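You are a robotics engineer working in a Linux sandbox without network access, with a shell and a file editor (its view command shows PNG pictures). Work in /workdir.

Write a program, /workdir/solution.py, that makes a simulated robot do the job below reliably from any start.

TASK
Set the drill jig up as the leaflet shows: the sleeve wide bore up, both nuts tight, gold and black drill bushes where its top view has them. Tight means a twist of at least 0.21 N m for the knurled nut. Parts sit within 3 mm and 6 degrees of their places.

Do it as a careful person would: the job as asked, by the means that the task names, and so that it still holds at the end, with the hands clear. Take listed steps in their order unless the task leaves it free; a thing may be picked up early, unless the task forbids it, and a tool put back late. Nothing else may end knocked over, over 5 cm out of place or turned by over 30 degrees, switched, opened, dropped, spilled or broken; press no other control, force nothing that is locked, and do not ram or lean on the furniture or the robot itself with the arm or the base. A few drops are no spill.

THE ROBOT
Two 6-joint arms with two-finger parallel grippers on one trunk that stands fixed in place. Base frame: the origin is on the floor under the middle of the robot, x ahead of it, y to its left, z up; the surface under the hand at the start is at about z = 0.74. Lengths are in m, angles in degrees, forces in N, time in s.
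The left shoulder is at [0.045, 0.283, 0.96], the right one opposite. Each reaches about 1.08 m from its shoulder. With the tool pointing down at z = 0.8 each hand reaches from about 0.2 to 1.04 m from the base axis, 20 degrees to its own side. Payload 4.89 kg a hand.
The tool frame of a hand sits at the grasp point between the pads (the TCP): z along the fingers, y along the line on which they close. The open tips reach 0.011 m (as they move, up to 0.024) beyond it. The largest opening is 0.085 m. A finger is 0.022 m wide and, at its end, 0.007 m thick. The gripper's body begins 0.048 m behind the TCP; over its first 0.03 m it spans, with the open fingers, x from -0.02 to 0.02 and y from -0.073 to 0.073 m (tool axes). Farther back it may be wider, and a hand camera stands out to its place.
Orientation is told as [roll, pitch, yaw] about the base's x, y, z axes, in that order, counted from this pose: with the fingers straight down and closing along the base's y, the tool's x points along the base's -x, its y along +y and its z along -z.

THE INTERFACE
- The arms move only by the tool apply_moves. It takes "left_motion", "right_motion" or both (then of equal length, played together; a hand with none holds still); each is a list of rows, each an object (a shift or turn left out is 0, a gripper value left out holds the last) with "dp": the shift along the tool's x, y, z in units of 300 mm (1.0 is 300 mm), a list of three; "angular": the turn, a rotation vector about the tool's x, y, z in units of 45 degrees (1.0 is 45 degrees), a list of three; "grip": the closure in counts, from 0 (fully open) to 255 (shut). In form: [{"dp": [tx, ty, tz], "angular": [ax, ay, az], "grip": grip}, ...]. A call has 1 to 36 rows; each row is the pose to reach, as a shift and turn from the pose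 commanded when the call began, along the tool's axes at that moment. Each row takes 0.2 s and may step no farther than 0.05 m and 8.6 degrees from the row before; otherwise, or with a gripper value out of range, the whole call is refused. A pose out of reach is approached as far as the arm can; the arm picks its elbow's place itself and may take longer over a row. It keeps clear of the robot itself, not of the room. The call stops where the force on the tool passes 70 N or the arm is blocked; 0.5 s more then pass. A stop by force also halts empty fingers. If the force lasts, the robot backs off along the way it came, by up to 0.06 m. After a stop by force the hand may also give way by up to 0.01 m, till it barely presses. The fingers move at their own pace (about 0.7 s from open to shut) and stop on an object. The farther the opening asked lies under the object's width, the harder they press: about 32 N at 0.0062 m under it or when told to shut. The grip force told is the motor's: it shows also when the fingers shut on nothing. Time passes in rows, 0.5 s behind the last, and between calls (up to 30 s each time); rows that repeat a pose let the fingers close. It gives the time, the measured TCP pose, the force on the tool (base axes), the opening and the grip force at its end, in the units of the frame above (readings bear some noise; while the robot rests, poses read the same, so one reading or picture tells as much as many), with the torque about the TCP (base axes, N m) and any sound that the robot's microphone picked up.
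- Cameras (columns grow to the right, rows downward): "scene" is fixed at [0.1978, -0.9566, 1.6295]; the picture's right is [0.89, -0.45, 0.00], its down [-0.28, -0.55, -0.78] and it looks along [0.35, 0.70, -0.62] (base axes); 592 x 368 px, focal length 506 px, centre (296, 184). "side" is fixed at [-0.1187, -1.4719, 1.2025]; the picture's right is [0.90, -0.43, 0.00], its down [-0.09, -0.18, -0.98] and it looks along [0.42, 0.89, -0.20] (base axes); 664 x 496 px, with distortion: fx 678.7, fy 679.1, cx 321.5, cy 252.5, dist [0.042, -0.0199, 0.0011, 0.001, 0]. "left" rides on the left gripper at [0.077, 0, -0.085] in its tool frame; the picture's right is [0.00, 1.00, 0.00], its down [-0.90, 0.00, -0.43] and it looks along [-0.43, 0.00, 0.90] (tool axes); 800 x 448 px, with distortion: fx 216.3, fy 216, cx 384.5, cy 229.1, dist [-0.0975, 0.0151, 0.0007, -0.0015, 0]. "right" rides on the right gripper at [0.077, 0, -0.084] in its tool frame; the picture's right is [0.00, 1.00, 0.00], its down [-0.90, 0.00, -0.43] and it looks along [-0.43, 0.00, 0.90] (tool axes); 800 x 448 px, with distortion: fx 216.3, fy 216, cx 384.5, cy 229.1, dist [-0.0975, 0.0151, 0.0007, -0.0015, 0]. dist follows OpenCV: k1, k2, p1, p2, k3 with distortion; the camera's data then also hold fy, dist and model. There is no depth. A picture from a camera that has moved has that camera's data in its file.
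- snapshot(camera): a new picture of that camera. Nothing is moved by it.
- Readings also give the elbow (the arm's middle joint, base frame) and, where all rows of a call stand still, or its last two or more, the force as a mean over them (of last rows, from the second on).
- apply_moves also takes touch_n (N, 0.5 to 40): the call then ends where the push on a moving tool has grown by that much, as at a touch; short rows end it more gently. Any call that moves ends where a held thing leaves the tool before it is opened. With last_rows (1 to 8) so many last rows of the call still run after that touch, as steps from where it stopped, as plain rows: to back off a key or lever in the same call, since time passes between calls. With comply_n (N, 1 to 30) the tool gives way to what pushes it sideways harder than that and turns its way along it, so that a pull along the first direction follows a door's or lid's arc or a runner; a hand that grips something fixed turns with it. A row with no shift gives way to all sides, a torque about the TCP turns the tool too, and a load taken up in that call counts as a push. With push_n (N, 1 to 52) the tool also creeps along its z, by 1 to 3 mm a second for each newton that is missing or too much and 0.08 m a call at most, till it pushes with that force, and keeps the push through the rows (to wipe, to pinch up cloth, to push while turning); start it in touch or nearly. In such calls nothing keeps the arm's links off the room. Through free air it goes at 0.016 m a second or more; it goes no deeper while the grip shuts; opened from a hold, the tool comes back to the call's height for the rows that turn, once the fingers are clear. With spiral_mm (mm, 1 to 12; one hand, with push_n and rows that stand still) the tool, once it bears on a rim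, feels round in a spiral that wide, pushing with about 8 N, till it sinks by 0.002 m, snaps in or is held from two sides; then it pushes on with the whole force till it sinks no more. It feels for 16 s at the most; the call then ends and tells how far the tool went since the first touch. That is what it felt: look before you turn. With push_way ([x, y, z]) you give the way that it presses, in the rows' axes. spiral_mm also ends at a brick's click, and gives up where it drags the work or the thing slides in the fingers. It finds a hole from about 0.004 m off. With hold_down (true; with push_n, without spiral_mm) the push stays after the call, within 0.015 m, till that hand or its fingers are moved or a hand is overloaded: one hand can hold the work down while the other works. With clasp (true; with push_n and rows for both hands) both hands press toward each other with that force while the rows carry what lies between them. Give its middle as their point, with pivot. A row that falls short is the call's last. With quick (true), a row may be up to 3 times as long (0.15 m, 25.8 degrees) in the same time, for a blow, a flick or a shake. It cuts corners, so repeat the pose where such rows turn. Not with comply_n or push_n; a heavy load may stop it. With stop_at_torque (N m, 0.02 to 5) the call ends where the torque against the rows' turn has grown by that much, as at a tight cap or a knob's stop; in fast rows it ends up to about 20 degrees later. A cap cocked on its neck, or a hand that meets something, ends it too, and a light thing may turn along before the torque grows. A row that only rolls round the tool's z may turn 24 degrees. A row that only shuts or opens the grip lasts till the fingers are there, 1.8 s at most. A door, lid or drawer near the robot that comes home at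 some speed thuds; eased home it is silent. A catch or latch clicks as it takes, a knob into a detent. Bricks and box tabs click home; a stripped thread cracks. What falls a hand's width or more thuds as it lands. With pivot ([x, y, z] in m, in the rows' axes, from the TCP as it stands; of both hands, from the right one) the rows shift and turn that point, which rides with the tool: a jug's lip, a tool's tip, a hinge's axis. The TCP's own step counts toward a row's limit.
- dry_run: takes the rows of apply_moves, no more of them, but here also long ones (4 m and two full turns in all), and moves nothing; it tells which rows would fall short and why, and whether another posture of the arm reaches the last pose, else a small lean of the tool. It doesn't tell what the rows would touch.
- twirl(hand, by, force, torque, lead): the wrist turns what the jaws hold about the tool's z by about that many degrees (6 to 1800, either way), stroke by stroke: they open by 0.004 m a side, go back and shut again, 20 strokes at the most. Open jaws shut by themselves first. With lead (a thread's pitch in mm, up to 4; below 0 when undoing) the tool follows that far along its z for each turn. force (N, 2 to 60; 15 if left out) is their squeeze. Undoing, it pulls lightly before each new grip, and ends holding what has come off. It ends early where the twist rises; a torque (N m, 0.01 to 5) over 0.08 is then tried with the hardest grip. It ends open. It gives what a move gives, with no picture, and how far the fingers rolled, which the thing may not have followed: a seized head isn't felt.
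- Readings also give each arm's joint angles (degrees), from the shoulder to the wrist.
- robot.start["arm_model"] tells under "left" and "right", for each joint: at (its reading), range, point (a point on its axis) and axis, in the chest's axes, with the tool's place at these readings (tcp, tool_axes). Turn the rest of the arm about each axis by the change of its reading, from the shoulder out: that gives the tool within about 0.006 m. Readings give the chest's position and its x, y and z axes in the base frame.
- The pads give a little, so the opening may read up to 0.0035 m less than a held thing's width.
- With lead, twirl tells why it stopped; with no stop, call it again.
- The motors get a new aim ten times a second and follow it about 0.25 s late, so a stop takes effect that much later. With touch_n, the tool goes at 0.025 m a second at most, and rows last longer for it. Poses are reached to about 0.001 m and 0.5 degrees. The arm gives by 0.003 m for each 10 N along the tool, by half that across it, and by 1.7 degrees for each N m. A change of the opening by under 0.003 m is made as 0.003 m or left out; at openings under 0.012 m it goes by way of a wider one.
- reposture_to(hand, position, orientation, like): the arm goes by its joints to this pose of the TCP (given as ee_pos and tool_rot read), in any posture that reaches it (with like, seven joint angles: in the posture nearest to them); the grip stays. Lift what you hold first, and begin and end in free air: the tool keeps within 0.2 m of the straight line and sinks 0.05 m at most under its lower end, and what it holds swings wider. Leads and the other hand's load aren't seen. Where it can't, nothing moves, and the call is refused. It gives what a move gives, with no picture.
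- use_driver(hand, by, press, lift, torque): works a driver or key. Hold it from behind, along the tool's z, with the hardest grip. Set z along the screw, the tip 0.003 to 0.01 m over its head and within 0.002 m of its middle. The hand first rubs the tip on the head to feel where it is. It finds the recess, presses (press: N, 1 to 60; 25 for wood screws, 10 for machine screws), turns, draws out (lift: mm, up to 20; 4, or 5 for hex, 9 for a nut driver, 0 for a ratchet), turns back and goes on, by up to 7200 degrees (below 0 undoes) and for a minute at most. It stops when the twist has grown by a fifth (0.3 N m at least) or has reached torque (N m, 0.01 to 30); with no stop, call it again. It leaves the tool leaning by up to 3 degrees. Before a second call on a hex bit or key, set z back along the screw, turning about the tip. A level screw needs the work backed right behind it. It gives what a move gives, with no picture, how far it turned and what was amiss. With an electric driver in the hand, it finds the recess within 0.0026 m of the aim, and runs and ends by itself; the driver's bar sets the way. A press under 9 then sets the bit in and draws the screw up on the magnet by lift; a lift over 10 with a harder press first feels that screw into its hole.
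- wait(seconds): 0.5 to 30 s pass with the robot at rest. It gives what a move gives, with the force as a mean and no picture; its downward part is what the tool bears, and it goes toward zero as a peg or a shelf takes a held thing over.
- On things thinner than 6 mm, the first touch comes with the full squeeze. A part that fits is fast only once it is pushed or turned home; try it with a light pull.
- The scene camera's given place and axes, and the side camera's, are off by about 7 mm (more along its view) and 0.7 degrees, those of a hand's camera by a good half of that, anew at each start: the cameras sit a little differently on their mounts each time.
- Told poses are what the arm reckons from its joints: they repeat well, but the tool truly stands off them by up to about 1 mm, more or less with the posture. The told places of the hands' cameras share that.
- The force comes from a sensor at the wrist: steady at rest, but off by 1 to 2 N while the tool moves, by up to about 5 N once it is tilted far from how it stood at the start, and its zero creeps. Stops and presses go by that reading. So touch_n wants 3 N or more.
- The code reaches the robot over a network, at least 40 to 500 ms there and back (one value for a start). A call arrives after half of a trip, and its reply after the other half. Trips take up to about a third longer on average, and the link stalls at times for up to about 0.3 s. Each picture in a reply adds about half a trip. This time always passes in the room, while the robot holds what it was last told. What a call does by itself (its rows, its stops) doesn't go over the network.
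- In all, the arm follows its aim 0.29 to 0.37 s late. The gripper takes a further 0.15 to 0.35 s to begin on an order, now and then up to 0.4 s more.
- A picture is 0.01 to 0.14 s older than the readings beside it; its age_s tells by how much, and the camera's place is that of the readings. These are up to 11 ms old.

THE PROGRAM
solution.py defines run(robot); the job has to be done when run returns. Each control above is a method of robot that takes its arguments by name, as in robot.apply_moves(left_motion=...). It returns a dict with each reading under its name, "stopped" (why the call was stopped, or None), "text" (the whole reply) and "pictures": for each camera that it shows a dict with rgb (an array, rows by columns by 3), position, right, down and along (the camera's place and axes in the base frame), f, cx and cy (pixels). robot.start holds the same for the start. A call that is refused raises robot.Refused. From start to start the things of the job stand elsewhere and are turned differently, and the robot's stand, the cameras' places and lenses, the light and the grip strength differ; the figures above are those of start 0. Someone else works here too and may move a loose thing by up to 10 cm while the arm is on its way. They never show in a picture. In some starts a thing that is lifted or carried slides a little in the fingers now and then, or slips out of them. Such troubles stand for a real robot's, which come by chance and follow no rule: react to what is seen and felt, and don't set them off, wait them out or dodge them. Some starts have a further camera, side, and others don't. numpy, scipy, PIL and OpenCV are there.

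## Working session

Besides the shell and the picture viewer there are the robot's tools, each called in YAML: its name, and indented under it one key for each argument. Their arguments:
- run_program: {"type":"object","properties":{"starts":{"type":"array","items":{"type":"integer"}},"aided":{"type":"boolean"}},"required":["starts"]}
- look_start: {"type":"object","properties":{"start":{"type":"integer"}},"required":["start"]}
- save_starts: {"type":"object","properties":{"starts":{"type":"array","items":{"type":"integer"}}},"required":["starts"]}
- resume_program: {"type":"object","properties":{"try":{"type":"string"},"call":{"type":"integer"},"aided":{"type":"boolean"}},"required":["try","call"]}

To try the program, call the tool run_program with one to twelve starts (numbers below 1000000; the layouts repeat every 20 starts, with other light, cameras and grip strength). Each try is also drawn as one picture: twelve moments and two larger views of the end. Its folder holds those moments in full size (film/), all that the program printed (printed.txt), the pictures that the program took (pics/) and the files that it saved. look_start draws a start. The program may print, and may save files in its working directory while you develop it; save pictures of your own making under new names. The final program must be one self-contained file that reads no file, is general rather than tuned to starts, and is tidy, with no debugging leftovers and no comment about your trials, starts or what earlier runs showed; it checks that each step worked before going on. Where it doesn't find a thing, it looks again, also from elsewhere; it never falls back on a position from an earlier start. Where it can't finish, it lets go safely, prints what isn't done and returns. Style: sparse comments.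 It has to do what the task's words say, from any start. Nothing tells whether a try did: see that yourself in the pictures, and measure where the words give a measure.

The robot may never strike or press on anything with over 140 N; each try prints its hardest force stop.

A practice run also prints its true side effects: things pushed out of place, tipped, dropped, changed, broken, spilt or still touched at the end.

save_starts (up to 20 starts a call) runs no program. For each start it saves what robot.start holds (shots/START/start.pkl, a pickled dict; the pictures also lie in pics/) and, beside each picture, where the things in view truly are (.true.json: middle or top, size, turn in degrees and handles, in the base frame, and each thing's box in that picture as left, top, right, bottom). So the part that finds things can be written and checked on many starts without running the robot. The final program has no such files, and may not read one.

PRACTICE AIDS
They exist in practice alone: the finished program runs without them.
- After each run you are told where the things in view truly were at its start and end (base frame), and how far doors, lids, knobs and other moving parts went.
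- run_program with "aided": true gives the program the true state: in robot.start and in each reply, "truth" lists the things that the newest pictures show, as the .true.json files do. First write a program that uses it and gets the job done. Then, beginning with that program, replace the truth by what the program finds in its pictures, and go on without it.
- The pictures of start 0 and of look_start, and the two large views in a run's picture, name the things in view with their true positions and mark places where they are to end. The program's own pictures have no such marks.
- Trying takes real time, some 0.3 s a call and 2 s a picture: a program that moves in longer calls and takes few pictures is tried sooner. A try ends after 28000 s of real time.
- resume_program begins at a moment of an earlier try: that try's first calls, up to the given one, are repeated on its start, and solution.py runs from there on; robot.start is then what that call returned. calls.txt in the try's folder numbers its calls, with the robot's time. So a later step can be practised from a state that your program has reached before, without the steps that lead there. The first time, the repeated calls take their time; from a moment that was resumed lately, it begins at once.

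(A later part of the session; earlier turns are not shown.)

```bash
cd /workdir; wc -l src/*.py; cat src/a_shapes.py
```

```text
  220 src/a_shapes.py
  291 src/b_vision.py
  324 src/c_scene.py
  253 src/d_arm.py
  144 src/e_plan.py
  379 src/f_job.py
  163 src/z_dev.py
 1774 total
"""Sets the drill jig up as its leaflet shows, guided by the two hand cameras and by touch."""
from collections import namedtuple
from contextlib import suppress
from functools import cache, cached_property, partial
from itertools import islice, product

import cv2
import numpy as np
from scipy.ndimage import gaussian_filter1d, maximum_filter
from scipy.optimize import least_squares
from scipy.spatial.transform import Rotation

MM = 0.001
UP = np.array([0.0, 0.0, 1.0])
UPRIGHT, LYING, INVERTED = np.eye(3), np.array([[0.0, 0, 1], [0, 1, 0], [-1, 0, 0]]), np.diag([-1.0, 1, -1])
norm = np.linalg.norm


class Trouble(Exception):
    """A step that did not work and may be tried again."""


class Unfinished(Exception):
    """The job can't be taken any further."""


def turn(vector):
    return cv2.Rodrigues(np.asarray(vector, float))[0]


def unit(v):
    return v / np.maximum(norm(v, axis=-1, keepdims=True), 1e-12)


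def ramp(x, low, high):
    return np.clip((x - low) / (high - low), 0, 1)


def grid(xs, ys, z):
    x, y = np.meshgrid(xs, ys, indexing='ij')
    return np.stack([x, y, np.zeros_like(x) + z], -1)


def compass(count):
    angle = np.arange(count) * 2 * np.pi / count
    return np.stack([np.cos(angle), np.sin(angle), 0 * angle], 1)


# ---------------------------------------------------------------- shapes

class Solid:
    """A box, or a round bar or tube along z. Sizes are given in mm."""

    def __init__(self, width, bottom, top, bore=0, at=(0, 0)):
        self.round = np.isscalar(width)
        self.half = np.r_[np.broadcast_to(width, 2), top - bottom] * MM / 2
        self.centre = np.r_[at, (bottom + top) / 2] * MM
        self.bore = bore * MM / 2

    def distance(self, points):
        x, y, z = np.moveaxis(np.abs(points - self.centre), -1, 0)
        if self.round:
            radius = np.hypot(x, y)
            x, y = radius - self.half[0], (self.bore - radius if self.bore else radius - 1)
        else:
            x, y = x - self.half[0], y - self.half[1]
        z = z - self.half[2]
        outside = np.sqrt(np.maximum(x, 0) ** 2 + np.maximum(y, 0) ** 2 + np.maximum(z, 0) ** 2)
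        return outside + np.minimum(np.maximum(np.maximum(x, y), z), 0)

    def skin(self, step):
        """Points on the faces of the box round this solid."""
        axes = [np.linspace(-1, 1, int(np.ceil(2 * h / step)) + 1) for h in self.half]
        points = np.stack(np.meshgrid(*axes), -1).reshape(-1, 3)
        return self.centre + self.half * points[np.abs(points).max(1) == 1]

    def walls(self):
        """Convex point sets that cover the sides."""
        if self.round:
            return [self.centre + self.half * np.vstack([compass(20) + UP, compass(20) - UP])]
        corners = np.array(list(product((-1, 1), repeat=3)))
        return [self.centre + self.half * corners[corners[:, i] == s] for i in (0, 1) for s in (-1, 1)]


class Kind:
    """A sort of thing. Its first solid is the one that is gripped; its origin is at half its height.

    circles, under: the round edges that face up and down, as x, y, z and diameter. tips: where the fingers end."""

    def __init__(self, name, material, height, solids, circles=(), under=(), tips=None, two_way=False):
        self.name, self.material, self.solids, self.two_way = name, material, solids, two_way
        self.half = height * MM / 2
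        for solid in solids:
            solid.centre[2] -= self.half
        self.body = solids[0]
        self.width = 2 * self.body.half[1]
        self.reach = max(norm(np.abs(s.centre) + s.half) for s in solids)
        self.circles = [(np.array([x, y, z]) * MM - self.half * UP, d * MM / 2, face)
                        for face, edges in ((1, circles), (-1, under)) for x, y, z, d in edges]
        self.tips = None if tips is None else tips * MM - self.half

    def distance(self, points):
        return np.min([solid.distance(points) for solid in self.solids], 0)

    @cached_property
    def surface(self):
        """Evenly spread points, their normals and the area that each stands for."""
        step = MM if self.body.round else 2 * MM
        box = np.r_[self.body.half[:2], self.half]
        points = np.stack(np.meshgrid(*[np.arange(step / 2 - h, h, step) for h in box]), -1).reshape(-1, 3)
        depth = self.distance(points)
        points = points[(depth <= 0) & (depth > -step)]
        count = min(len(points), 900)
        area = len(points) * (step / MM) ** 2 / count
        points = points[np.random.default_rng(0).permutation(len(points))[:count]]
        normals = unit(np.stack([self.distance(points + e) - self.distance(points - e) for e in np.eye(3) * 1e-4], 1))
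        return points - self.distance(points)[:, None] * normals, normals, area

    @cached_property
    def outline(self):
        """Points on the edges, their normals, whether they face up or down, and the number of their edge."""
        edges = []
        for centre, radius, face in self.circles:
            ways = compass(int(np.clip(radius / MM * 3, 14, 48)))
            edges += [(centre + radius * way, way, face, len(edges)) for way in ways]
        if not self.body.round:
            edges += [(self.body.centre + self.body.half * (way + UP + along * np.cross(UP, way)), way, 1, len(edges))
                      for way in compass(4) for along in np.linspace(-0.92, 0.92, 20)]
        points, normals, faces, numbers = map(np.array, zip(*edges))
        return points, normals, faces, np.unique(numbers, return_inverse=True)[1]

    def rests(self, leaning=False):
        """The ways it can rest, or also lean, on a level top: for each tilt its axes and the height of its origin."""
        tilts = (0, 180) + (90,) * (self.half > 5 * MM) + (20, 35, 51, 73, 110, 130, 150) * leaning
        for tilt in tilts:
            if tilt <= 90 or not self.two_way:
                sin, cos = np.sin(np.radians(tilt)), np.cos(np.radians(tilt))
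                height = max(s.half[0] * sin + s.half[2] * abs(cos) - s.centre[2] * cos for s in self.solids)
                count = 1 if tilt in (0, 180) else 8 if tilt == 90 and self.two_way else 16
                yield [turn(way * np.radians(tilt)) for way in compass(16)[:count]], height


STUD, PILLAR_HOLE, BUSH_HOLE, BASE_TOP, STUD_TOP, BOSS_TOP = 52, 83, 19, 24, 89, 41
SIGNS = (-1, 1)
BASE = Kind('base', 'green', BASE_TOP,
            [Solid((210, 100), 0, BASE_TOP), Solid(46, BASE_TOP, BOSS_TOP)]
            + [Solid(8, BASE_TOP, STUD_TOP, at=(s * STUD, 0)) for s in SIGNS],
            [(s * PILLAR_HOLE, 0, BASE_TOP, 12.4) for s in SIGNS] + [(s * STUD, 0, STUD_TOP, 6.2) for s in SIGNS])
HOLDER = Kind('holder', 'wood', 20,
              [Solid((170, 95), 0, 20)] + [Solid((6, 30), 20, 28, at=(u, 23.5)) for u in (22, 62)],
              [(u, -22.5, 20, 13.4) for u in (-60, -20, 20, 60)])
PLATE = Kind('plate', 'blue', 14, [Solid((198, 58), 0, 14)],
             [(s * PILLAR_HOLE, 0, 14, 12.5) for s in SIGNS] + [(s * STUD, 0, 14, 9.6) for s in SIGNS]
             + [(s * BUSH_HOLE, t * BUSH_HOLE, 14, 12.2) for s in SIGNS for t in SIGNS], tips=3, two_way=True)
SLEEVE = Kind('sleeve', 'steel', 35, [Solid(68, 0, 35, 60), Solid(68, 0, 20, 46.6)],
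              [(0, 0, 35, 67), (0, 0, 20, 46.6)], [(0, 0, 0, 67), (0, 0, 0, 46.6)], tips=10)
PILLAR = Kind('pillar', 'steel', 68, [Solid(12, 0, 68)], [(0, 0, 68, 9.2)], tips=46, two_way=True)
SPACER = Kind('spacer', 'black', 35, [Solid(22, 0, 35, 10)], [(0, 0, 35, 21.5), (0, 0, 35, 10)], tips=15, two_way=True)
WASHER = Kind('washer', 'steel', 4, [Solid(23, 0, 4, 9)], [(0, 0, 4, 22.5), (0, 0, 4, 9)], tips=-1.5, two_way=True)
NUT = Kind('nut', 'steel', 19, [Solid(30, 8, 19, 8), Solid(17, 0, 12, 8)], [(0, 0, 19, 29), (0, 0, 19, 8)],
           [(0, 0, 8, 29), (0, 0, 0, 8)], tips=7)
GOLD_BUSH, BLACK_BUSH = (
    Kind(colour + ' bush', colour, 26, [Solid(19, 14, 26, 6), Solid(12, 0, 20, 6)], [(0, 0, 26, 18), (0, 0, 26, 6)],
         [(0, 0, 14, 18), (0, 0, 0, 6)], tips=15.5) for colour in ('gold', 'black'))
LEAFLET = Kind('leaflet', 'paper', 4, [Solid((300, 420), 0, 4, at=(150, 0))])
LEAFLET_LEAN = np.radians(62)


class Thing:
    def __init__(self, kind, centre, axes):
        self.kind, self.centre, self.axes = kind, np.array(centre, float), np.array(axes, float)
        self.lost, self.dropped, self.quality = False, False, 0.0

    def world(self, points):
        return points @ self.axes.T + self.centre

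    def local(self, points):
        return (points - self.centre) @ self.axes

    def distance(self, points):
        return self.kind.distance(self.local(points))

    def moved(self, change):
        return Thing(self.kind, self.centre + change[:3], turn(change[3:]) @ self.axes)

    def adopt(self, other):
        self.centre, self.axes, self.quality = other.centre.copy(), other.axes, other.quality
        self.lost = self.dropped = False
        if self.kind.two_way and self.axes[2, 2] < 0:
            self.axes = self.axes * [1, -1, -1]

    def near(self, other, margin=0.0):
        return norm(self.centre - other.centre) < self.kind.reach + other.kind.reach + margin

    @property
    def tilt(self):
        return np.degrees(np.arccos(np.clip(self.axes[2, 2], -1, 1)))

    @property
    def leans(self):
        return 5 < self.tilt % 90 < 85

    @property
    def span(self):
        """Its width along y, which for a thing in the tool's axes is the width between the fingers."""
        return 2 * self.kind.half if abs(self.axes[1, 2]) > 0.9 else self.kind.width

    @property
    def skin(self):
        return self.world(self.kind.surface[0])

    @property
    def walls(self):
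        return [self.world(wall) for solid in self.kind.solids for wall in solid.walls()]


def unseen(kind):
    thing = Thing(kind, [np.nan] * 3, np.eye(3))
    thing.lost = True
    return thing
```

```bash
cd /workdir; cat src/b_vision.py
```

```text
# ---------------------------------------------------------------- pictures

LENS_SPREAD = np.array([0.004] * 3 + [0.008] * 3 + [0.012, 1.5, 1.5, 0.003])


def tip_reach(width):
    """How far the fingertips stand beyond the TCP at this opening."""
    return np.sqrt(0.0575 ** 2 - (width / 2 - 0.0055) ** 2) - 0.033


class Camera:
    """What is learnt about a hand's camera."""

    def __init__(self):
        self.lens = np.zeros(10)  # corrections to its place, turn, focal length, centre and k1
        self.casts = []  # the table's colour in each of its pictures


class View:
    def __init__(self, picture, camera, tool, width, table):
        self.rgb = np.asarray(picture['rgb'], np.float32)
        self.camera, self.lens, self.tool = camera, camera.lens, tool
        self.mount = np.array(picture['position'], float)
        u, _, vt = np.linalg.svd(np.stack([picture['right'], picture['down'], picture['along']], 1))
        self.mount_axes = u @ vt
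        self.focal = np.array([picture['f'], picture.get('fy', picture['f'])])
        self.middle = np.array([picture['cx'], picture['cy']]) - 0.5
        self.dist = np.array(picture.get('dist', [0] * 5), float)
        self.clear = self.mask(self.past_fingers(width))
        self.maps = self.materials(table)

    def pose(self, lens=None):
        lens = self.lens if lens is None else lens
        return self.mount + self.mount_axes @ lens[:3], self.mount_axes @ turn(lens[3:6])

    def project(self, points, lens=None):
        lens = self.lens if lens is None else lens
        eye, axes = self.pose(lens)
        x, y, z = np.moveaxis((points - eye) @ axes, -1, 0)
        z = np.maximum(z, np.hypot(x, y) / 3 + 1e-9)
        x, y = x / z, y / z
        k1, k2, p1, p2, k3 = self.dist
        r2 = x * x + y * y
        k = 1 + r2 * (k1 + lens[9] + r2 * (k2 + r2 * k3))
        bent = np.stack([x * k + 2 * p1 * x * y + p2 * (r2 + 2 * x * x),
                         y * k + 2 * p2 * x * y + p1 * (r2 + 2 * y * y)], -1)
        return bent * (self.focal * (1 + lens[6])) + (self.middle + lens[7:9])

    @staticmethod
    def pixels(image, places):
        flat = places.reshape(-1, places.shape[-2], 2).astype(np.float32)
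        values = cv2.remap(image, flat, None, cv2.INTER_LINEAR)
        return values.reshape(places.shape[:-1] + image.shape[2:])

    def sample(self, image, points):
        return self.pixels(image, self.project(points))

    @cached_property
    def sights(self):
        """The lines of sight of every other pixel, in the camera's axes."""
        rows, columns = self.rgb.shape[:2]
        places = grid(np.arange(0.5, rows, 2), np.arange(0.5, columns, 2), 0)[..., 1::-1]
        matrix = np.eye(3)
        matrix[:2] = np.c_[np.diag(self.focal * (1 + self.lens[6])), self.middle + self.lens[7:9]]
        flat = cv2.undistortPoints(places.reshape(-1, 1, 2).copy(), matrix, self.dist).reshape(places.shape)
        return np.dstack([flat, np.ones(flat.shape[:2])])

    def hits(self, origin, axes):
        """Where the lines of sight meet the plane z = 0 of a frame, in that frame; far off if they don't."""
        eye, own = self.pose()
        start, ways = (eye - origin) @ axes, self.sights @ own.T @ axes
        length = -start[2] / np.where(ways[..., 2] * start[2] < -1e-9, ways[..., 2], -1e-6 * start[2])
        return start + length[..., None] * ways

    def mask(self, coarse):
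        return cv2.resize(coarse.astype(np.float32), self.rgb.shape[1::-1])

    def cover(self, shapes):
        """The pixels of these convex point sets."""
        cover = np.zeros(self.clear.shape, np.uint8)
        for points in shapes:
            cv2.fillConvexPoly(cover, cv2.convexHull(np.round(self.project(points)).astype(np.int32)), 1)
        return cv2.dilate(cover, np.ones((3, 3))) > 0

    def past_fingers(self, width):
        tcp, axes = self.tool
        free = norm(self.sights[..., :2], axis=-1) < 1.6
        for face in np.linspace(-0.012, 0.012, 7):
            y, z, _ = np.moveaxis(self.hits(tcp + face * axes[:, 0], np.roll(axes, -1, 1)), -1, 0)
            free &= (z > tip_reach(width) + 0.004) | ((np.abs(y) < width / 2 - 0.003) & (z > -0.04))
        return free

    def materials(self, table):
        """For each material a map from -1 to 1, by colour against the bare table in the same picture."""
        smooth = cv2.GaussianBlur(self.rgb, (0, 0), 0.7)
        bare = table.bare()
        seen = self.sample(self.clear, bare) > 0.99
        white = np.median(self.sample(smooth, bare)[seen], 0) if seen.sum() > 20 else np.median(smooth, (0, 1))
        white = np.log(white + 8)
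        self.camera.casts.append(white - white[1])
        red, light, blue = np.moveaxis(np.log(smooth + 8) - white[1] - np.mean(self.camera.casts, 0), -1, 0)
        u, v = red - light, blue - light
        cool, tint = 0.81 * v - 0.58 * u, 0.81 * u + 0.58 * v
        grey = ramp(cool, 0.09, 0.29) * ramp(tint, -0.15, -0.07) * ramp(v, 0.65, 0.5)
        plain = ramp(np.hypot(u, v), 0.25, 0.13)
        gold = ramp(-v - 0.6 * u, 0.15, 0.38) * ramp(v, 0, -0.15)
        glare = ramp(smooth[..., 0], 215, 240) * (1 - plain) * cv2.dilate(gold, np.ones((19, 19)))
        maps = {'green': ramp(tint, -0.05, -0.15) * ramp(u, -0.15, -0.3) * ramp(v, 0.5, 0.35),
                'blue': ramp(v - u, 0.75, 1.15),
                'gold': np.maximum(gold, 0.9 * glare),
                'steel': grey * ramp(light, -1.1, -0.5),
                'black': np.maximum(ramp(light, -0.55, -1.1) * ramp(v, 0.7, 0.5), grey * ramp(light, 0.5, -0.4)),
                'paper': ramp(cool, 0.09, 0.25) * ramp(light, -0.3, 0),
                'table': plain * ramp(light, -1.1, -0.7)}
        for name in ('gold', 'black'):
            # Blur eats into the outlines of these two.
            maps[name] = cv2.dilate(maps[name], cv2.getStructuringElement(cv2.MORPH_CROSS, (3, 3)))
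        maps = {name: 2 * value - 1 for name, value in maps.items()}
        maps['wood'] = np.clip(light, -1, 0.8) * plain - 0.4 * (1 - plain)
        return {name: (value * self.clear).astype(np.float32) for name, value in maps.items()}

    def in_sight(self, points, things):
        """Which of the points no thing hides from the camera."""
        ways = unit(self.pose()[0] - points)
        free = np.ones(len(points), bool)
        for thing in things:
            start = norm(points - thing.centre, axis=1).max() + thing.kind.reach
            steps = np.arange(0.002, min(start, 0.12), 0.003)[:, None, None]
            free &= thing.distance(points + steps * ways).min(0) > -0.0003
        return free

    def edges(self, points, normals, face, reach):
        """The strongest change of colour within reach (pixels) of each edge point, along its normal."""
        places = self.project(points)
        along = unit(self.project(points + 1e-4 * np.cross(face, normals)) - places)
        across = along[:, ::-1] * [1, -1]
        offsets = np.arange(-reach - 3, reach + 3.01, 0.25)
        line = places[:, None] + offsets[:, None] * across[:, None]
        profile = np.mean([self.pixels(self.rgb, line + s * along[:, None]) for s in (-1, 0, 1)], 0)
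        slope = 4 * norm(gaussian_filter1d(profile, 3.0, axis=1, order=1), axis=2)
        best, rows = slope[:, 12:-12].argmax(1) + 12, np.arange(len(points))
        before, peak, after = (slope[rows, best + i] for i in (-1, 0, 1))
        offset = offsets[best] + 0.125 * np.clip((before - after) / np.minimum(before - 2 * peak + after, -1e-6), -2, 2)
        good = (peak > 4) & (peak >= before) & (peak >= after) & (self.pixels(self.clear, line).min(1) > 0.5)
        return places + offset[:, None] * across, across, good


def fit_edges(thing, views, spread, reaches, others=(), frame=np.eye(3), calibrate=False):
    """Moves a thing's outline onto the edges in the views. Returns it with the share of edges that agree.

    spread: how far it may shift along and turn about the frame's axes. calibrate: also fits the views' lens."""
    points, normals, faces, number = thing.kind.outline
    lens, count = views[0].lens, number.max() + 1
    scale = np.r_[spread, np.full(count, 0.3 * MM), LENS_SPREAD * calibrate]
    free = scale > 0
    start = np.r_[np.zeros(6 + count), lens]

    def unpack(x):
        full = start.copy()
        full[free] = x * scale[free]
        placed = thing.moved(np.r_[frame @ full[:3], frame @ full[3:6]])
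        return placed, placed.world(points + full[6 + number, None] * normals), full[-len(lens):]

    def gaps(x):
        _, edge, trial = unpack(x)
        return np.concatenate([np.sum((view.project(edge[good], trial if calibrate else None) - places) * across, 1)
                               for view, places, across, good in found])

    def misfit(x, soft):
        gap = gaps(x)
        return np.r_[np.sign(gap) * soft * np.sqrt(np.log1p((gap / soft) ** 2)), 1.2 * x]

    x = start[free] / scale[free]
    for reach in reaches:
        placed, edge, _ = unpack(x)
        found, expected, outward = [], 0, np.outer(faces, placed.axes[:, 2])
        for view in views:
            places, across, good = view.edges(edge, normals @ placed.axes.T, placed.axes[:, 2], reach)
            shown = view.in_sight(edge + MM * outward, [placed, *others]) & (view.sample(view.clear, edge) > 0.99)
            shown &= np.sum(unit(view.pose()[0] - edge) * outward, 1) > 0.1
            found.append((view, places[good & shown], across[good & shown], good & shown))
            expected += shown.sum()
        x = least_squares(misfit, x, args=[max(0.4, reach / 4)], max_nfev=12).x
        if calibrate:
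            lens[:] = unpack(x)[2]
    return unpack(x)[0], np.sum(np.abs(gaps(x)) < 0.8) / max(expected, 8)


def top_down(views, images, points):
    """The views' mean of their images at these points, and how many views see each."""
    total = count = 0
    for view, image in zip(views, images):
        places = view.project(points)
        total, count = total + view.pixels(image, places), count + view.pixels(view.clear, places)
    return total / np.maximum(count, 1).reshape(count.shape + (1,) * (total.ndim - count.ndim)), count


def find_slab(kind, views, images, low, high, level):
    """Where the top of a flat, oblong thing best fits the views, and how well."""
    step = 2.5 * MM
    points = grid(*[np.arange(a - 0.11, b + 0.11, step) for a, b in zip(low, high)], level + 2 * kind.half)
    image, _ = top_down(views, images, points)
    cells = grid(*[np.arange(-52, 53) * step] * 2, 0)
    best = (-np.inf, None)
    for yaw in np.radians(np.arange(0, 360 if kind is HOLDER else 180, 4)):
        axes = turn(yaw * UP)
        local = cells @ axes
        rim = (np.abs(local) - kind.body.half)[..., :2].max(-1)
        inside, band = rim < 0, (rim > 0) & (rim < 0.012)
        kernel = inside / inside.sum() - band / band.sum()
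        if kind is HOLDER:
            holes = np.any([norm((local - c)[..., :2], axis=-1) < 0.8 * r for c, r, _ in kind.circles], 0)
            kernel += inside / inside.sum() - holes / holes.sum()
        score = cv2.filter2D(image, -1, kernel, borderType=cv2.BORDER_CONSTANT)[44:-44, 44:-44]
        at = np.unravel_index(score.argmax(), score.shape)
        if score[at] > best[0]:
            best = (score[at], Thing(kind, points[44:, 44:][at] - kind.half * UP, axes))
    return best[1], best[0]


class Match:
    """How much of its material the views show where a thing is supposed to be."""

    def __init__(self, thing, views, others):
        self.thing, self.views, self.others = thing, views, others
        points, normals, area = thing.kind.surface
        places, normals = thing.world(points), normals @ thing.axes.T
        near = [thing] + [other for other in others if other.near(thing, 0.04)]
        on_jig = any(other.kind in (BASE, PLATE) and other.distance(thing.centre) < thing.kind.half + 0.004
                     for other in near[1:])
        self.samples, self.mirrors, self.area, self.looks = [], [], 1e-6, 0.0
        for view in views:
            ways = unit(view.pose()[0] - places)
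            facing = np.sum(normals * ways, 1)
            whole = weight = area * np.maximum(facing, 0) * ways[:, 2] ** 2
            if thing.kind.material == 'steel' or on_jig:
                # Metal takes on the colour of what it mirrors below it.
                weight = whole * ramp(2 * facing * normals[:, 2] - ways[:, 2], -0.1, 0.3)
            seen = (whole > 0) & (view.sample(view.clear, places) > 0.5)
            if seen.any():
                seen[seen] = view.in_sight(places[seen] + 0.5 * MM * normals[seen], near)
            if (use := seen & (weight > 0)).any():
                self.samples.append((view, points[use], weight[use]))
                self.area += weight[use].sum()
                self.looks += weight[use].sum() / weight.sum()
            if (use := seen & (weight < whole)).any():
                self.mirrors.append((view, places[use], (whole - weight)[use]))

    def evidence(self, things, maps=None):
        total = np.zeros(len(things))
        for view, points, weight in self.samples:
            image = (view.maps if maps is None else maps[view])[self.thing.kind.material]
            total += view.sample(image, np.stack([thing.world(points) for thing in things])) @ weight
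        return total

    def explained(self, maps):
        """The evidence, with that of the mirroring faces, which may or may not show the material."""
        return self.evidence([self.thing], maps)[0] + sum(
            np.maximum(view.sample(maps[view][self.thing.kind.material], places), -0.2) @ weight
            for view, places, weight in self.mirrors)

    def quality(self, maps=None):
        """From -1 to 1. What the maps put down to other things counts neither for nor against, up to a half."""
        own, whole = self.evidence([self.thing], maps)[0], self.evidence([self.thing])[0]
        return own / max(self.area - (whole - own), self.area / 2)

    def climb(self, moves, maps=None, floor=None):
        """The best fit that these moves, and fractions of them, lead to."""
        thing, size = self.thing, 1.0
        for _ in range(40):
            trials = [thing] + [thing.moved(sign * size * move) for move in moves for sign in SIGNS]
            for trial in trials[1:] if floor else ():
                trial.centre[2] += max(0, floor - trial.skin[:, 2].min())
            best = self.evidence(trials, maps).argmax()
            thing, size = trials[best], size if best else size / 2
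            if size < 0.1:
                break
        return Match(thing, self.views, self.others)


def moves_of(thing, free):
    """Small changes of pose: those on a level top, or all."""
    angle = min(0.2, 0.005 / thing.kind.reach)
    shifts = np.eye(6)[:3 if free else 2] * 0.003
    if free:
        axes = thing.axes.T[:2 if thing.kind.body.round else 3]
    else:
        axes = [] if thing.kind.body.round and abs(thing.axes[2, 2]) > 0.9 else [UP]
    return [*shifts, *(np.r_[0, 0, 0, angle * axis] for axis in axes)]
```

```bash
cd /workdir; cat src/c_scene.py
```

```text
# ---------------------------------------------------------------- the table and what is on it

GROUPS = ([SLEEVE], [SPACER, GOLD_BUSH, BLACK_BUSH], [NUT, PILLAR, WASHER])
SEARCHED = ('steel', 'black', 'gold')
ON_TOP = np.array([0.005, 0.005, 0, 0, 0, 0.1])
IN_SPACE = np.array([0.005, 0.005, 0.005, 0.2, 0.2, 0.2])
IN_FINGERS = np.array([0.006, 0.0007, 0.006, 0, 0.1, 0])


class Scene:
    def __init__(self):
        self.level = 0.74
        self.low, self.high = np.array([0.4, -0.45]), np.array([0.7, 0.45])
        self.base = self.holder = self.leaflet = None
        self.loose, self.fitted, self.strays = [], [], []
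        self.doubts = []  # places where a part did not show again

    def bare(self):
        return grid(np.linspace(self.low[0] + 0.03, self.low[0] + 0.38, 20),
                    np.linspace(self.low[1] + 0.03, self.high[1] - 0.03, 50), self.level)

    def things(self, but=None):
        everything = [self.base, self.holder, self.leaflet, *self.loose, *self.fitted, *self.strays]
        return [thing for thing in everything if thing and not thing.lost and thing is not but]

    def floor(self, points):
        """The height of the level top under each point."""
        height = np.full(points.shape[:-1], self.level)
        for slab in self.things():
            if slab.kind in (BASE, HOLDER, PLATE) and slab.tilt < 3:
                local = (points - slab.centre)[..., :2] @ slab.axes[:2, :2]
                over = np.all(np.abs(local) < slab.kind.body.half[:2], -1)
                height = np.where(over, np.maximum(height, slab.centre[2] + slab.kind.half), height)
        return height

    def walls(self, points):
        """How far the points are from the table top and from whatever stands round the table."""
        x, y, z = points.T
        return np.array([z - self.level, self.high[1] - y, y - self.low[1] + 0.15, self.high[0] + 0.1 - x])

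    def find_base(self, views):
        images = [view.maps['green'] for view in views]
        base, score = find_slab(BASE, views, images, (0.25, -0.4), (0.95, 0.4), self.level)
        if score < 0.6:
            raise Trouble("the jig's base is not in sight")
        return Thing(BASE, base.centre, base.axes * ([1, 1, 1] if base.axes[1, 0] > 0 else [-1, -1, 1]))

    def survey_room(self, views):
        """Finds the table's edges and the leaflet."""
        step = 0.004
        xs = self.base.centre[0] + np.arange(-0.4, 0.5, step)
        ys = self.base.centre[1] + np.arange(-0.9, 0.9, step)
        images = [np.dstack([view.maps['table'], view.maps['paper']]) for view in views]
        table, paper = np.moveaxis(top_down(views, images, grid(xs, ys, self.level))[0], -1, 0)

        def edge(profile):
            return np.cumsum(profile - 1e-3).argmax()

        ahead, middle = np.searchsorted(xs, self.base.centre[0]), len(ys) // 2
        across = table[ahead - 40:ahead + 30].mean(0)
        near = ahead - edge(table[ahead::-1, middle - 100:middle + 100].mean(1))
        self.low = np.array([xs[near], ys[middle - edge(across[middle::-1])]])
        self.high = np.array([xs[ahead] + 0.36, ys[middle + edge(across[middle:])]])

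        behind = (xs > xs[ahead] + 0.1)[:, None] & (np.abs(ys - ys[middle]) < 0.45)
        white = cv2.morphologyEx(((paper > 0.3) & behind).astype(np.uint8), cv2.MORPH_CLOSE, np.ones((3, 3)))
        white = white.any(0) * white.argmax(0)
        x, y = xs[white[white > 0]], ys[white > 0]
        lines = [(np.abs(x - slope * (y - ys[middle]) - offset) < 1.2 * step)
                 for slope in np.linspace(-0.3, 0.3, 41) for offset in xs[ahead + 30:ahead + 80]]
        foot = max(lines, key=np.sum)
        if foot.sum() * step < 0.3:
            raise Trouble('the leaflet is not in sight')
        slope, offset = np.polyfit(y[foot], x[foot], 1)
        centre = ys[np.argmax([np.sum(0.215 > np.abs(y[foot] - at)) - abs(at - np.median(y[foot])) for at in ys])]
        self.leaflet = Thing(LEAFLET, [slope * centre + offset, centre, self.level],
                             turn(-np.arctan(slope) * UP) @ turn([0, -LEAFLET_LEAN, 0]))

    def top_view(self, view):
        """Finds the plate in the leaflet's view from above: its middle on the board and its scale."""
        board = grid(np.arange(0, 0.3, MM), np.arange(-0.21, 0.21, MM), 0)
        blue = (view.sample(view.maps['blue'], self.leaflet.world(board)) > 0.1).astype(np.uint8)
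        shapes = []
        for contour in cv2.findContours(blue, cv2.RETR_EXTERNAL, cv2.CHAIN_APPROX_NONE)[0]:
            (column, row), sides, _ = cv2.minAreaRect(contour)
            long, short = max(sides), min(sides)
            if short > 20 and 2.8 < long / short < 4.1 and cv2.boundingRect(contour)[3] < 1.3 * short:
                fill = cv2.contourArea(cv2.convexHull(contour)) / (long * short)
                shapes.append((fill, board[round(row), round(column)], long * MM / (2 * PLATE.body.half[0])))
        if not shapes:
            raise Trouble("the leaflet's top view is not in sight")
        return max(shapes, key=lambda shape: shape[0])[1:]

    def read_bushes(self, view):
        """The bush for each hole, by the signs of the hole's place ahead and to the left."""
        middle, scale = self.top_view(view)
        warmth = {}
        for signs in product(SIGNS, SIGNS):
            head = middle + scale * (np.r_[signs, 0] * BUSH_HOLE * MM + compass(16) * 6.5 * MM)
            red, _, blue = np.median(view.sample(view.rgb, self.leaflet.world(head)), 0)
            warmth[signs] = (red - blue) / (red + blue + 10)
        order = sorted(warmth, key=warmth.get)
        if warmth[order[2]] - warmth[order[1]] < 0.15:
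            raise Trouble("the bushes in the leaflet's top view are not clear")
        return dict(zip(order, (BLACK_BUSH, BLACK_BUSH, GOLD_BUSH, GOLD_BUSH)))

    def unexplained(self, view, known):
        """The view's maps, less what is off the table or belongs to a known thing."""
        on_table = view.hits(self.level * UP, np.eye(3))
        keep = np.all((on_table[..., :2] > self.low + 0.004) & (on_table[..., :2] < self.high + [0.05, -0.004]), -1)
        foot = (on_table - self.leaflet.centre) @ self.leaflet.axes
        keep &= (foot[..., 0] < -0.002) | (np.abs(foot[..., 1]) > LEAFLET.body.half[1] + 0.025)
        board = view.hits(self.leaflet.centre, self.leaflet.axes) - LEAFLET.body.centre
        keep &= np.any(np.abs(board[..., :2]) > LEAFLET.body.half[:2] + [0.004, 0.025], -1)
        keep = view.mask(keep)
        maps = {name: np.minimum(view.maps[name], keep) for name in (*SEARCHED, 'blue', 'wood')}
        for thing in known:
            self.explain(thing, view, maps)
        return maps

    def explain(self, thing, view, maps):
        cover = view.cover(thing.walls)
        for plate in self.fitted:
            if plate.kind is PLATE and plate.near(thing):
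                # What is under the plate explains nothing on top of it.
                top = np.array([-np.inf, -np.inf, plate.centre[2] + PLATE.half])
                cover &= ~view.cover([np.maximum(np.vstack(plate.walls), top)])
                cover |= view.cover(np.maximum(wall, top) for wall in thing.walls if wall[:, 2].max() > top[2] + MM)
        for name in {'black', thing.kind.material, 'black' if thing.kind is HOLDER else 'steel'} & set(SEARCHED):
            maps[name] = np.where(cover, np.minimum(maps[name], 0), maps[name])

    def holder_places(self):
        if self.holder.lost:
            return []
        holes = product((-0.06, -0.02, 0.02, 0.06), (-0.0225, 0.0225))
        places = [(PILLAR, u, v, 0.029) for u, v in holes if min(u, v) < 0]
        places += [(WASHER, u, 0.0235, 0.020) for u in (0.022, 0.062)]
        return [Thing(kind, self.holder.world(np.array(place)), UPRIGHT) for kind, *place in places]

    def track(self, slab, views, low, high):
        """Follows the holder or the plate, if the views show its place."""
        others = [thing for thing in self.things(slab) if thing.kind in (BASE, SLEEVE)]
        if not slab.lost:
            if sum(view.sample(view.clear, slab.world(slab.kind.outline[0])).mean() for view in views) < 1.2:
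                return
            fit, share = fit_edges(slab, views, ON_TOP, (4, 2, 1.5), others)
            if share > 0.6 and slab.tilt < 1:
                return slab.adopt(fit)
        maps = {view: self.unexplained(view, ()) for view in views}
        images = [maps[view][slab.kind.material] for view in views]
        for rise in (0, 0.02, 0.05, 0.08) if slab.kind is PLATE else (0,):
            guess, score = find_slab(slab.kind, views, images, low - 0.03, high + 0.03, self.level + rise)
            if score < 0.5:
                continue
            fit, share = fit_edges(guess, views, ON_TOP, (4, 2, 1.5), others)
            if slab.kind is PLATE and (rise or share < 0.75):
                match = Match(guess, views, others)
                for _ in range(2):
                    match = match.climb(moves_of(match.thing, True), maps, self.level)
                leaning, better = fit_edges(match.thing, views, IN_SPACE, (5, 3, 2, 1.5), others)
                if rise or better > share + 0.1:
                    fit, share = leaning, better
            if share > 0.55:
                return slab.adopt(fit)
        slab.lost = True

    def update(self, views, low, high, seated):
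        """Updates the loose things between these corners. seated: the parts looked for, as they'd sit on the jig."""
        low, high = np.maximum(low, self.low), np.minimum(high, self.high)
        for slab in (self.holder, *self.loose):
            if slab.kind in (HOLDER, PLATE):
                self.track(slab, views, low, high)

        def within(thing):
            return np.all((thing.centre[:2] > low) & (thing.centre[:2] < high))

        self.strays = [thing for thing in self.strays if not within(thing)]
        parts = [part for part in self.loose if part.kind is not PLATE
                 and (part.lost or within(part) and Match(part, views, self.things(part)).looks > 1.2)]
        known = [thing for thing in self.things(self.leaflet) if thing not in parts]
        places = [place for place in (*seated, *self.holder_places(), *parts) if within(place) and not place.lost]
        found = Scan(self, views, known, {part.kind for part in seated}).run(low, high, places)
        for part in list(parts):
            same = [f for f in found if f.kind is part.kind and norm(f.centre - part.centre) < 0.012]
            if same and not part.lost:
                part.adopt(same[0])
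                found.remove(same[0])
                parts.remove(part)
            elif not part.lost:
                part.lost = True
                self.doubts.append(part.centre)

        def way(part, find):
            return np.nan_to_num(norm((find.centre - part.centre)[:2]))

        def doubt(part, find):
            missed = sum(norm(find.centre - place) < 0.012 for place in self.doubts)
            return way(part, find) + missed - 0.5 * find.quality + find.tilt / 900

        for part, find in sorted(product(parts, found), key=lambda pair: doubt(*pair)):
            if part.lost and find in found and find.kind is part.kind and way(part, find) < norm(high - low):
                part.adopt(find)
                found.remove(find)
        self.strays += [f for f in found if f.quality > 0.7 and f.kind is not PILLAR]
        for part in self.loose:
            if part.kind is SLEEVE and not part.lost and within(part) and abs(part.axes[2, 2]) > 0.97:
                self.tell_ends(part, views)

    @staticmethod
    def tell_ends(sleeve, views):
        """Tells by the height of the narrow bore's rim which end of the standing sleeve is up."""
        wide, narrow = (fit_edges(Thing(SLEEVE, sleeve.centre, axes), views, ON_TOP, (3, 2, 1.5))[1]
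                        for axes in (UPRIGHT, INVERTED))
        if abs(wide - narrow) > 0.1:
            sleeve.axes = UPRIGHT if wide > narrow else INVERTED


class Scan:
    """One search for the small parts, in whichever way they stand or lie."""
    STEP, RISE, PAD = 2.5 * MM, 4 * MM, 16

    def __init__(self, scene, views, known, sought):
        self.scene, self.views, self.known, self.sought, self.found = scene, views, known, sought, []
        self.maps = {view: scene.unexplained(view, known) for view in views}

    def run(self, low, high, places):
        margin = self.PAD * self.STEP
        points = grid(*[np.arange(a - margin, b + margin, self.STEP) for a, b in zip(low, high)], 0)
        points[..., 2] = self.scene.floor(points)
        images = [np.dstack([self.maps[view][name] for name in SEARCHED]) for view in self.views]
        layers = (top_down(self.views, images, points + height * UP) for height in np.arange(0, 0.077, self.RISE))
        volume = np.array([np.moveaxis(mean * (count > 1.5)[..., None], -1, 0) for mean, count in layers])
        points = points[self.PAD:-self.PAD, self.PAD:-self.PAD]
        for kinds in GROUPS:
            resting = [self.settle(seed) for kind in kinds for seed in self.seeds(kind, volume, points)
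                       if self.has_room(seed, 0.006)]
            held = []
            for place in places:
                if place.kind in kinds and not self.has_room(place, MM):
                    match = Match(place, self.views, self.known).climb(np.eye(6)[:2] * MM, self.maps)
                    held += [match] if norm(match.thing.centre - place.centre) < 0.005 else []
                elif place.kind in kinds:
                    resting.append(self.settle(place))
            for least in (0.45, 0.25):
                self.accept(resting, held, least)
            self.untangle([thing for thing in self.found if thing.kind in kinds])
        return self.found

    def untangle(self, things):
        """Parts that touch are fitted once more, each with the others taken as given."""
        for thing in things:
            if any(other is not thing and other.distance(thing.skin).min() < MM for other in self.found):
                self.found.remove(thing)
                self.known.remove(thing)
                self.maps = {view: self.scene.unexplained(view, self.known) for view in self.views}
                self.accept([], [self.reconsider(Match(thing, self.views, self.known))], 0.25)

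    def seeds(self, kind, volume, points):
        surface, normals, _ = kind.surface
        rows, columns = points.shape[:2]
        for turns, height in kind.rests(kind in self.sought):
            scores = []
            for axes in turns:
                top = (surface @ axes.T)[normals @ axes[2] > 0.7][:60] + height * UP
                cells = np.round(top / [self.STEP, self.STEP, self.RISE]).astype(int) + [self.PAD, self.PAD, 0]
                scores.append(np.mean([volume[k, SEARCHED.index(kind.material), i:i + rows, j:j + columns]
                                       for i, j, k in cells], 0))
            score, which = np.max(scores, 0), np.argmax(scores, 0)
            peaks = np.argwhere((score == maximum_filter(score, 9)) & (score > 0.05))
            for i, j in sorted(peaks, key=lambda at: -score[tuple(at)])[:10]:
                yield Thing(kind, points[i, j] + height * UP, turns[which[i, j]])

    def settle(self, thing):
        return Match(thing, self.views, self.known).climb(moves_of(thing, False), self.maps)

    def has_room(self, thing, overlap=0.003):
        skin = thing.skin
        _, aside, before = self.scene.leaflet.local(thing.centre)
        return ((before > 0 or abs(aside) > LEAFLET.body.half[1] + 0.015)
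                and all(other.distance(skin).min() > -overlap for other in self.known if other.near(thing)))

    def evidence(self, match):
        return match.explained(self.maps) * (0.92 if match.thing.leans else 1)

    def reconsider(self, match, rivals=()):
        """Tries every part of that material, in every way it can rest, on the same spot."""
        thing = match.thing
        spot = np.r_[thing.centre[:2], self.scene.floor(thing.centre)]
        group = next(kinds for kinds in GROUPS if thing.kind in kinds)
        rivals = [rival for rival in rivals if norm(rival.thing.centre - thing.centre) < thing.kind.reach]
        rivals += [self.settle(Thing(kind, spot + height * UP, axes)) for kind in group
                   if kind.material == thing.kind.material for turns, height in kind.rests() for axes in turns[::2]]
        rivals = sorted([match] + [rival for rival in rivals if rival.looks > 1], key=self.evidence, reverse=True)
        if thing.kind not in self.sought:
            return next(rival for rival in rivals if rival is match or self.has_room(rival.thing))
        verdicts = [(0, match)]
        for rival, free in product(rivals[:6], (0, 1)):
            if rival.thing.leans or not free:
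                others = [other for other in self.known if other.near(rival.thing, 0.04)]
                fit, share = fit_edges(rival.thing, self.views, IN_SPACE if free else ON_TOP / 8, (6, 4, 2, 1.5), others)
                fit = Match(fit, self.views, self.known) if free else rival
                if self.has_room(fit.thing) and fit.thing.skin[:, 2].min() > self.scene.level - 0.003:
                    verdicts.append((max(self.evidence(fit), 0) * fit.quality(self.maps) * max(share, 0.4), fit))
        return max(verdicts, key=lambda verdict: verdict[0])[1]

    def accept(self, free, held, least):
        """Takes the matches that explain most first. The held ones sit in a hole or on a stud."""
        while good := [m for m in free + held if m.quality(self.maps) > least and m.looks > 1]:
            best = max(good, key=lambda m: self.evidence(m) * (1.4 if m in held else 1))
            if best in held:
                held.remove(best)
            else:
                free.remove(best)
                if not self.has_room(best.thing):
                    continue
                if best.quality(self.maps) < 0.75 or best.thing.leans:
                    best = self.reconsider(best, free)
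            best.thing.quality = best.quality(self.maps)
            self.found.append(best.thing)
            self.known.append(best.thing)
            for view in self.views:
                self.scene.explain(best.thing, view, self.maps[view])
```

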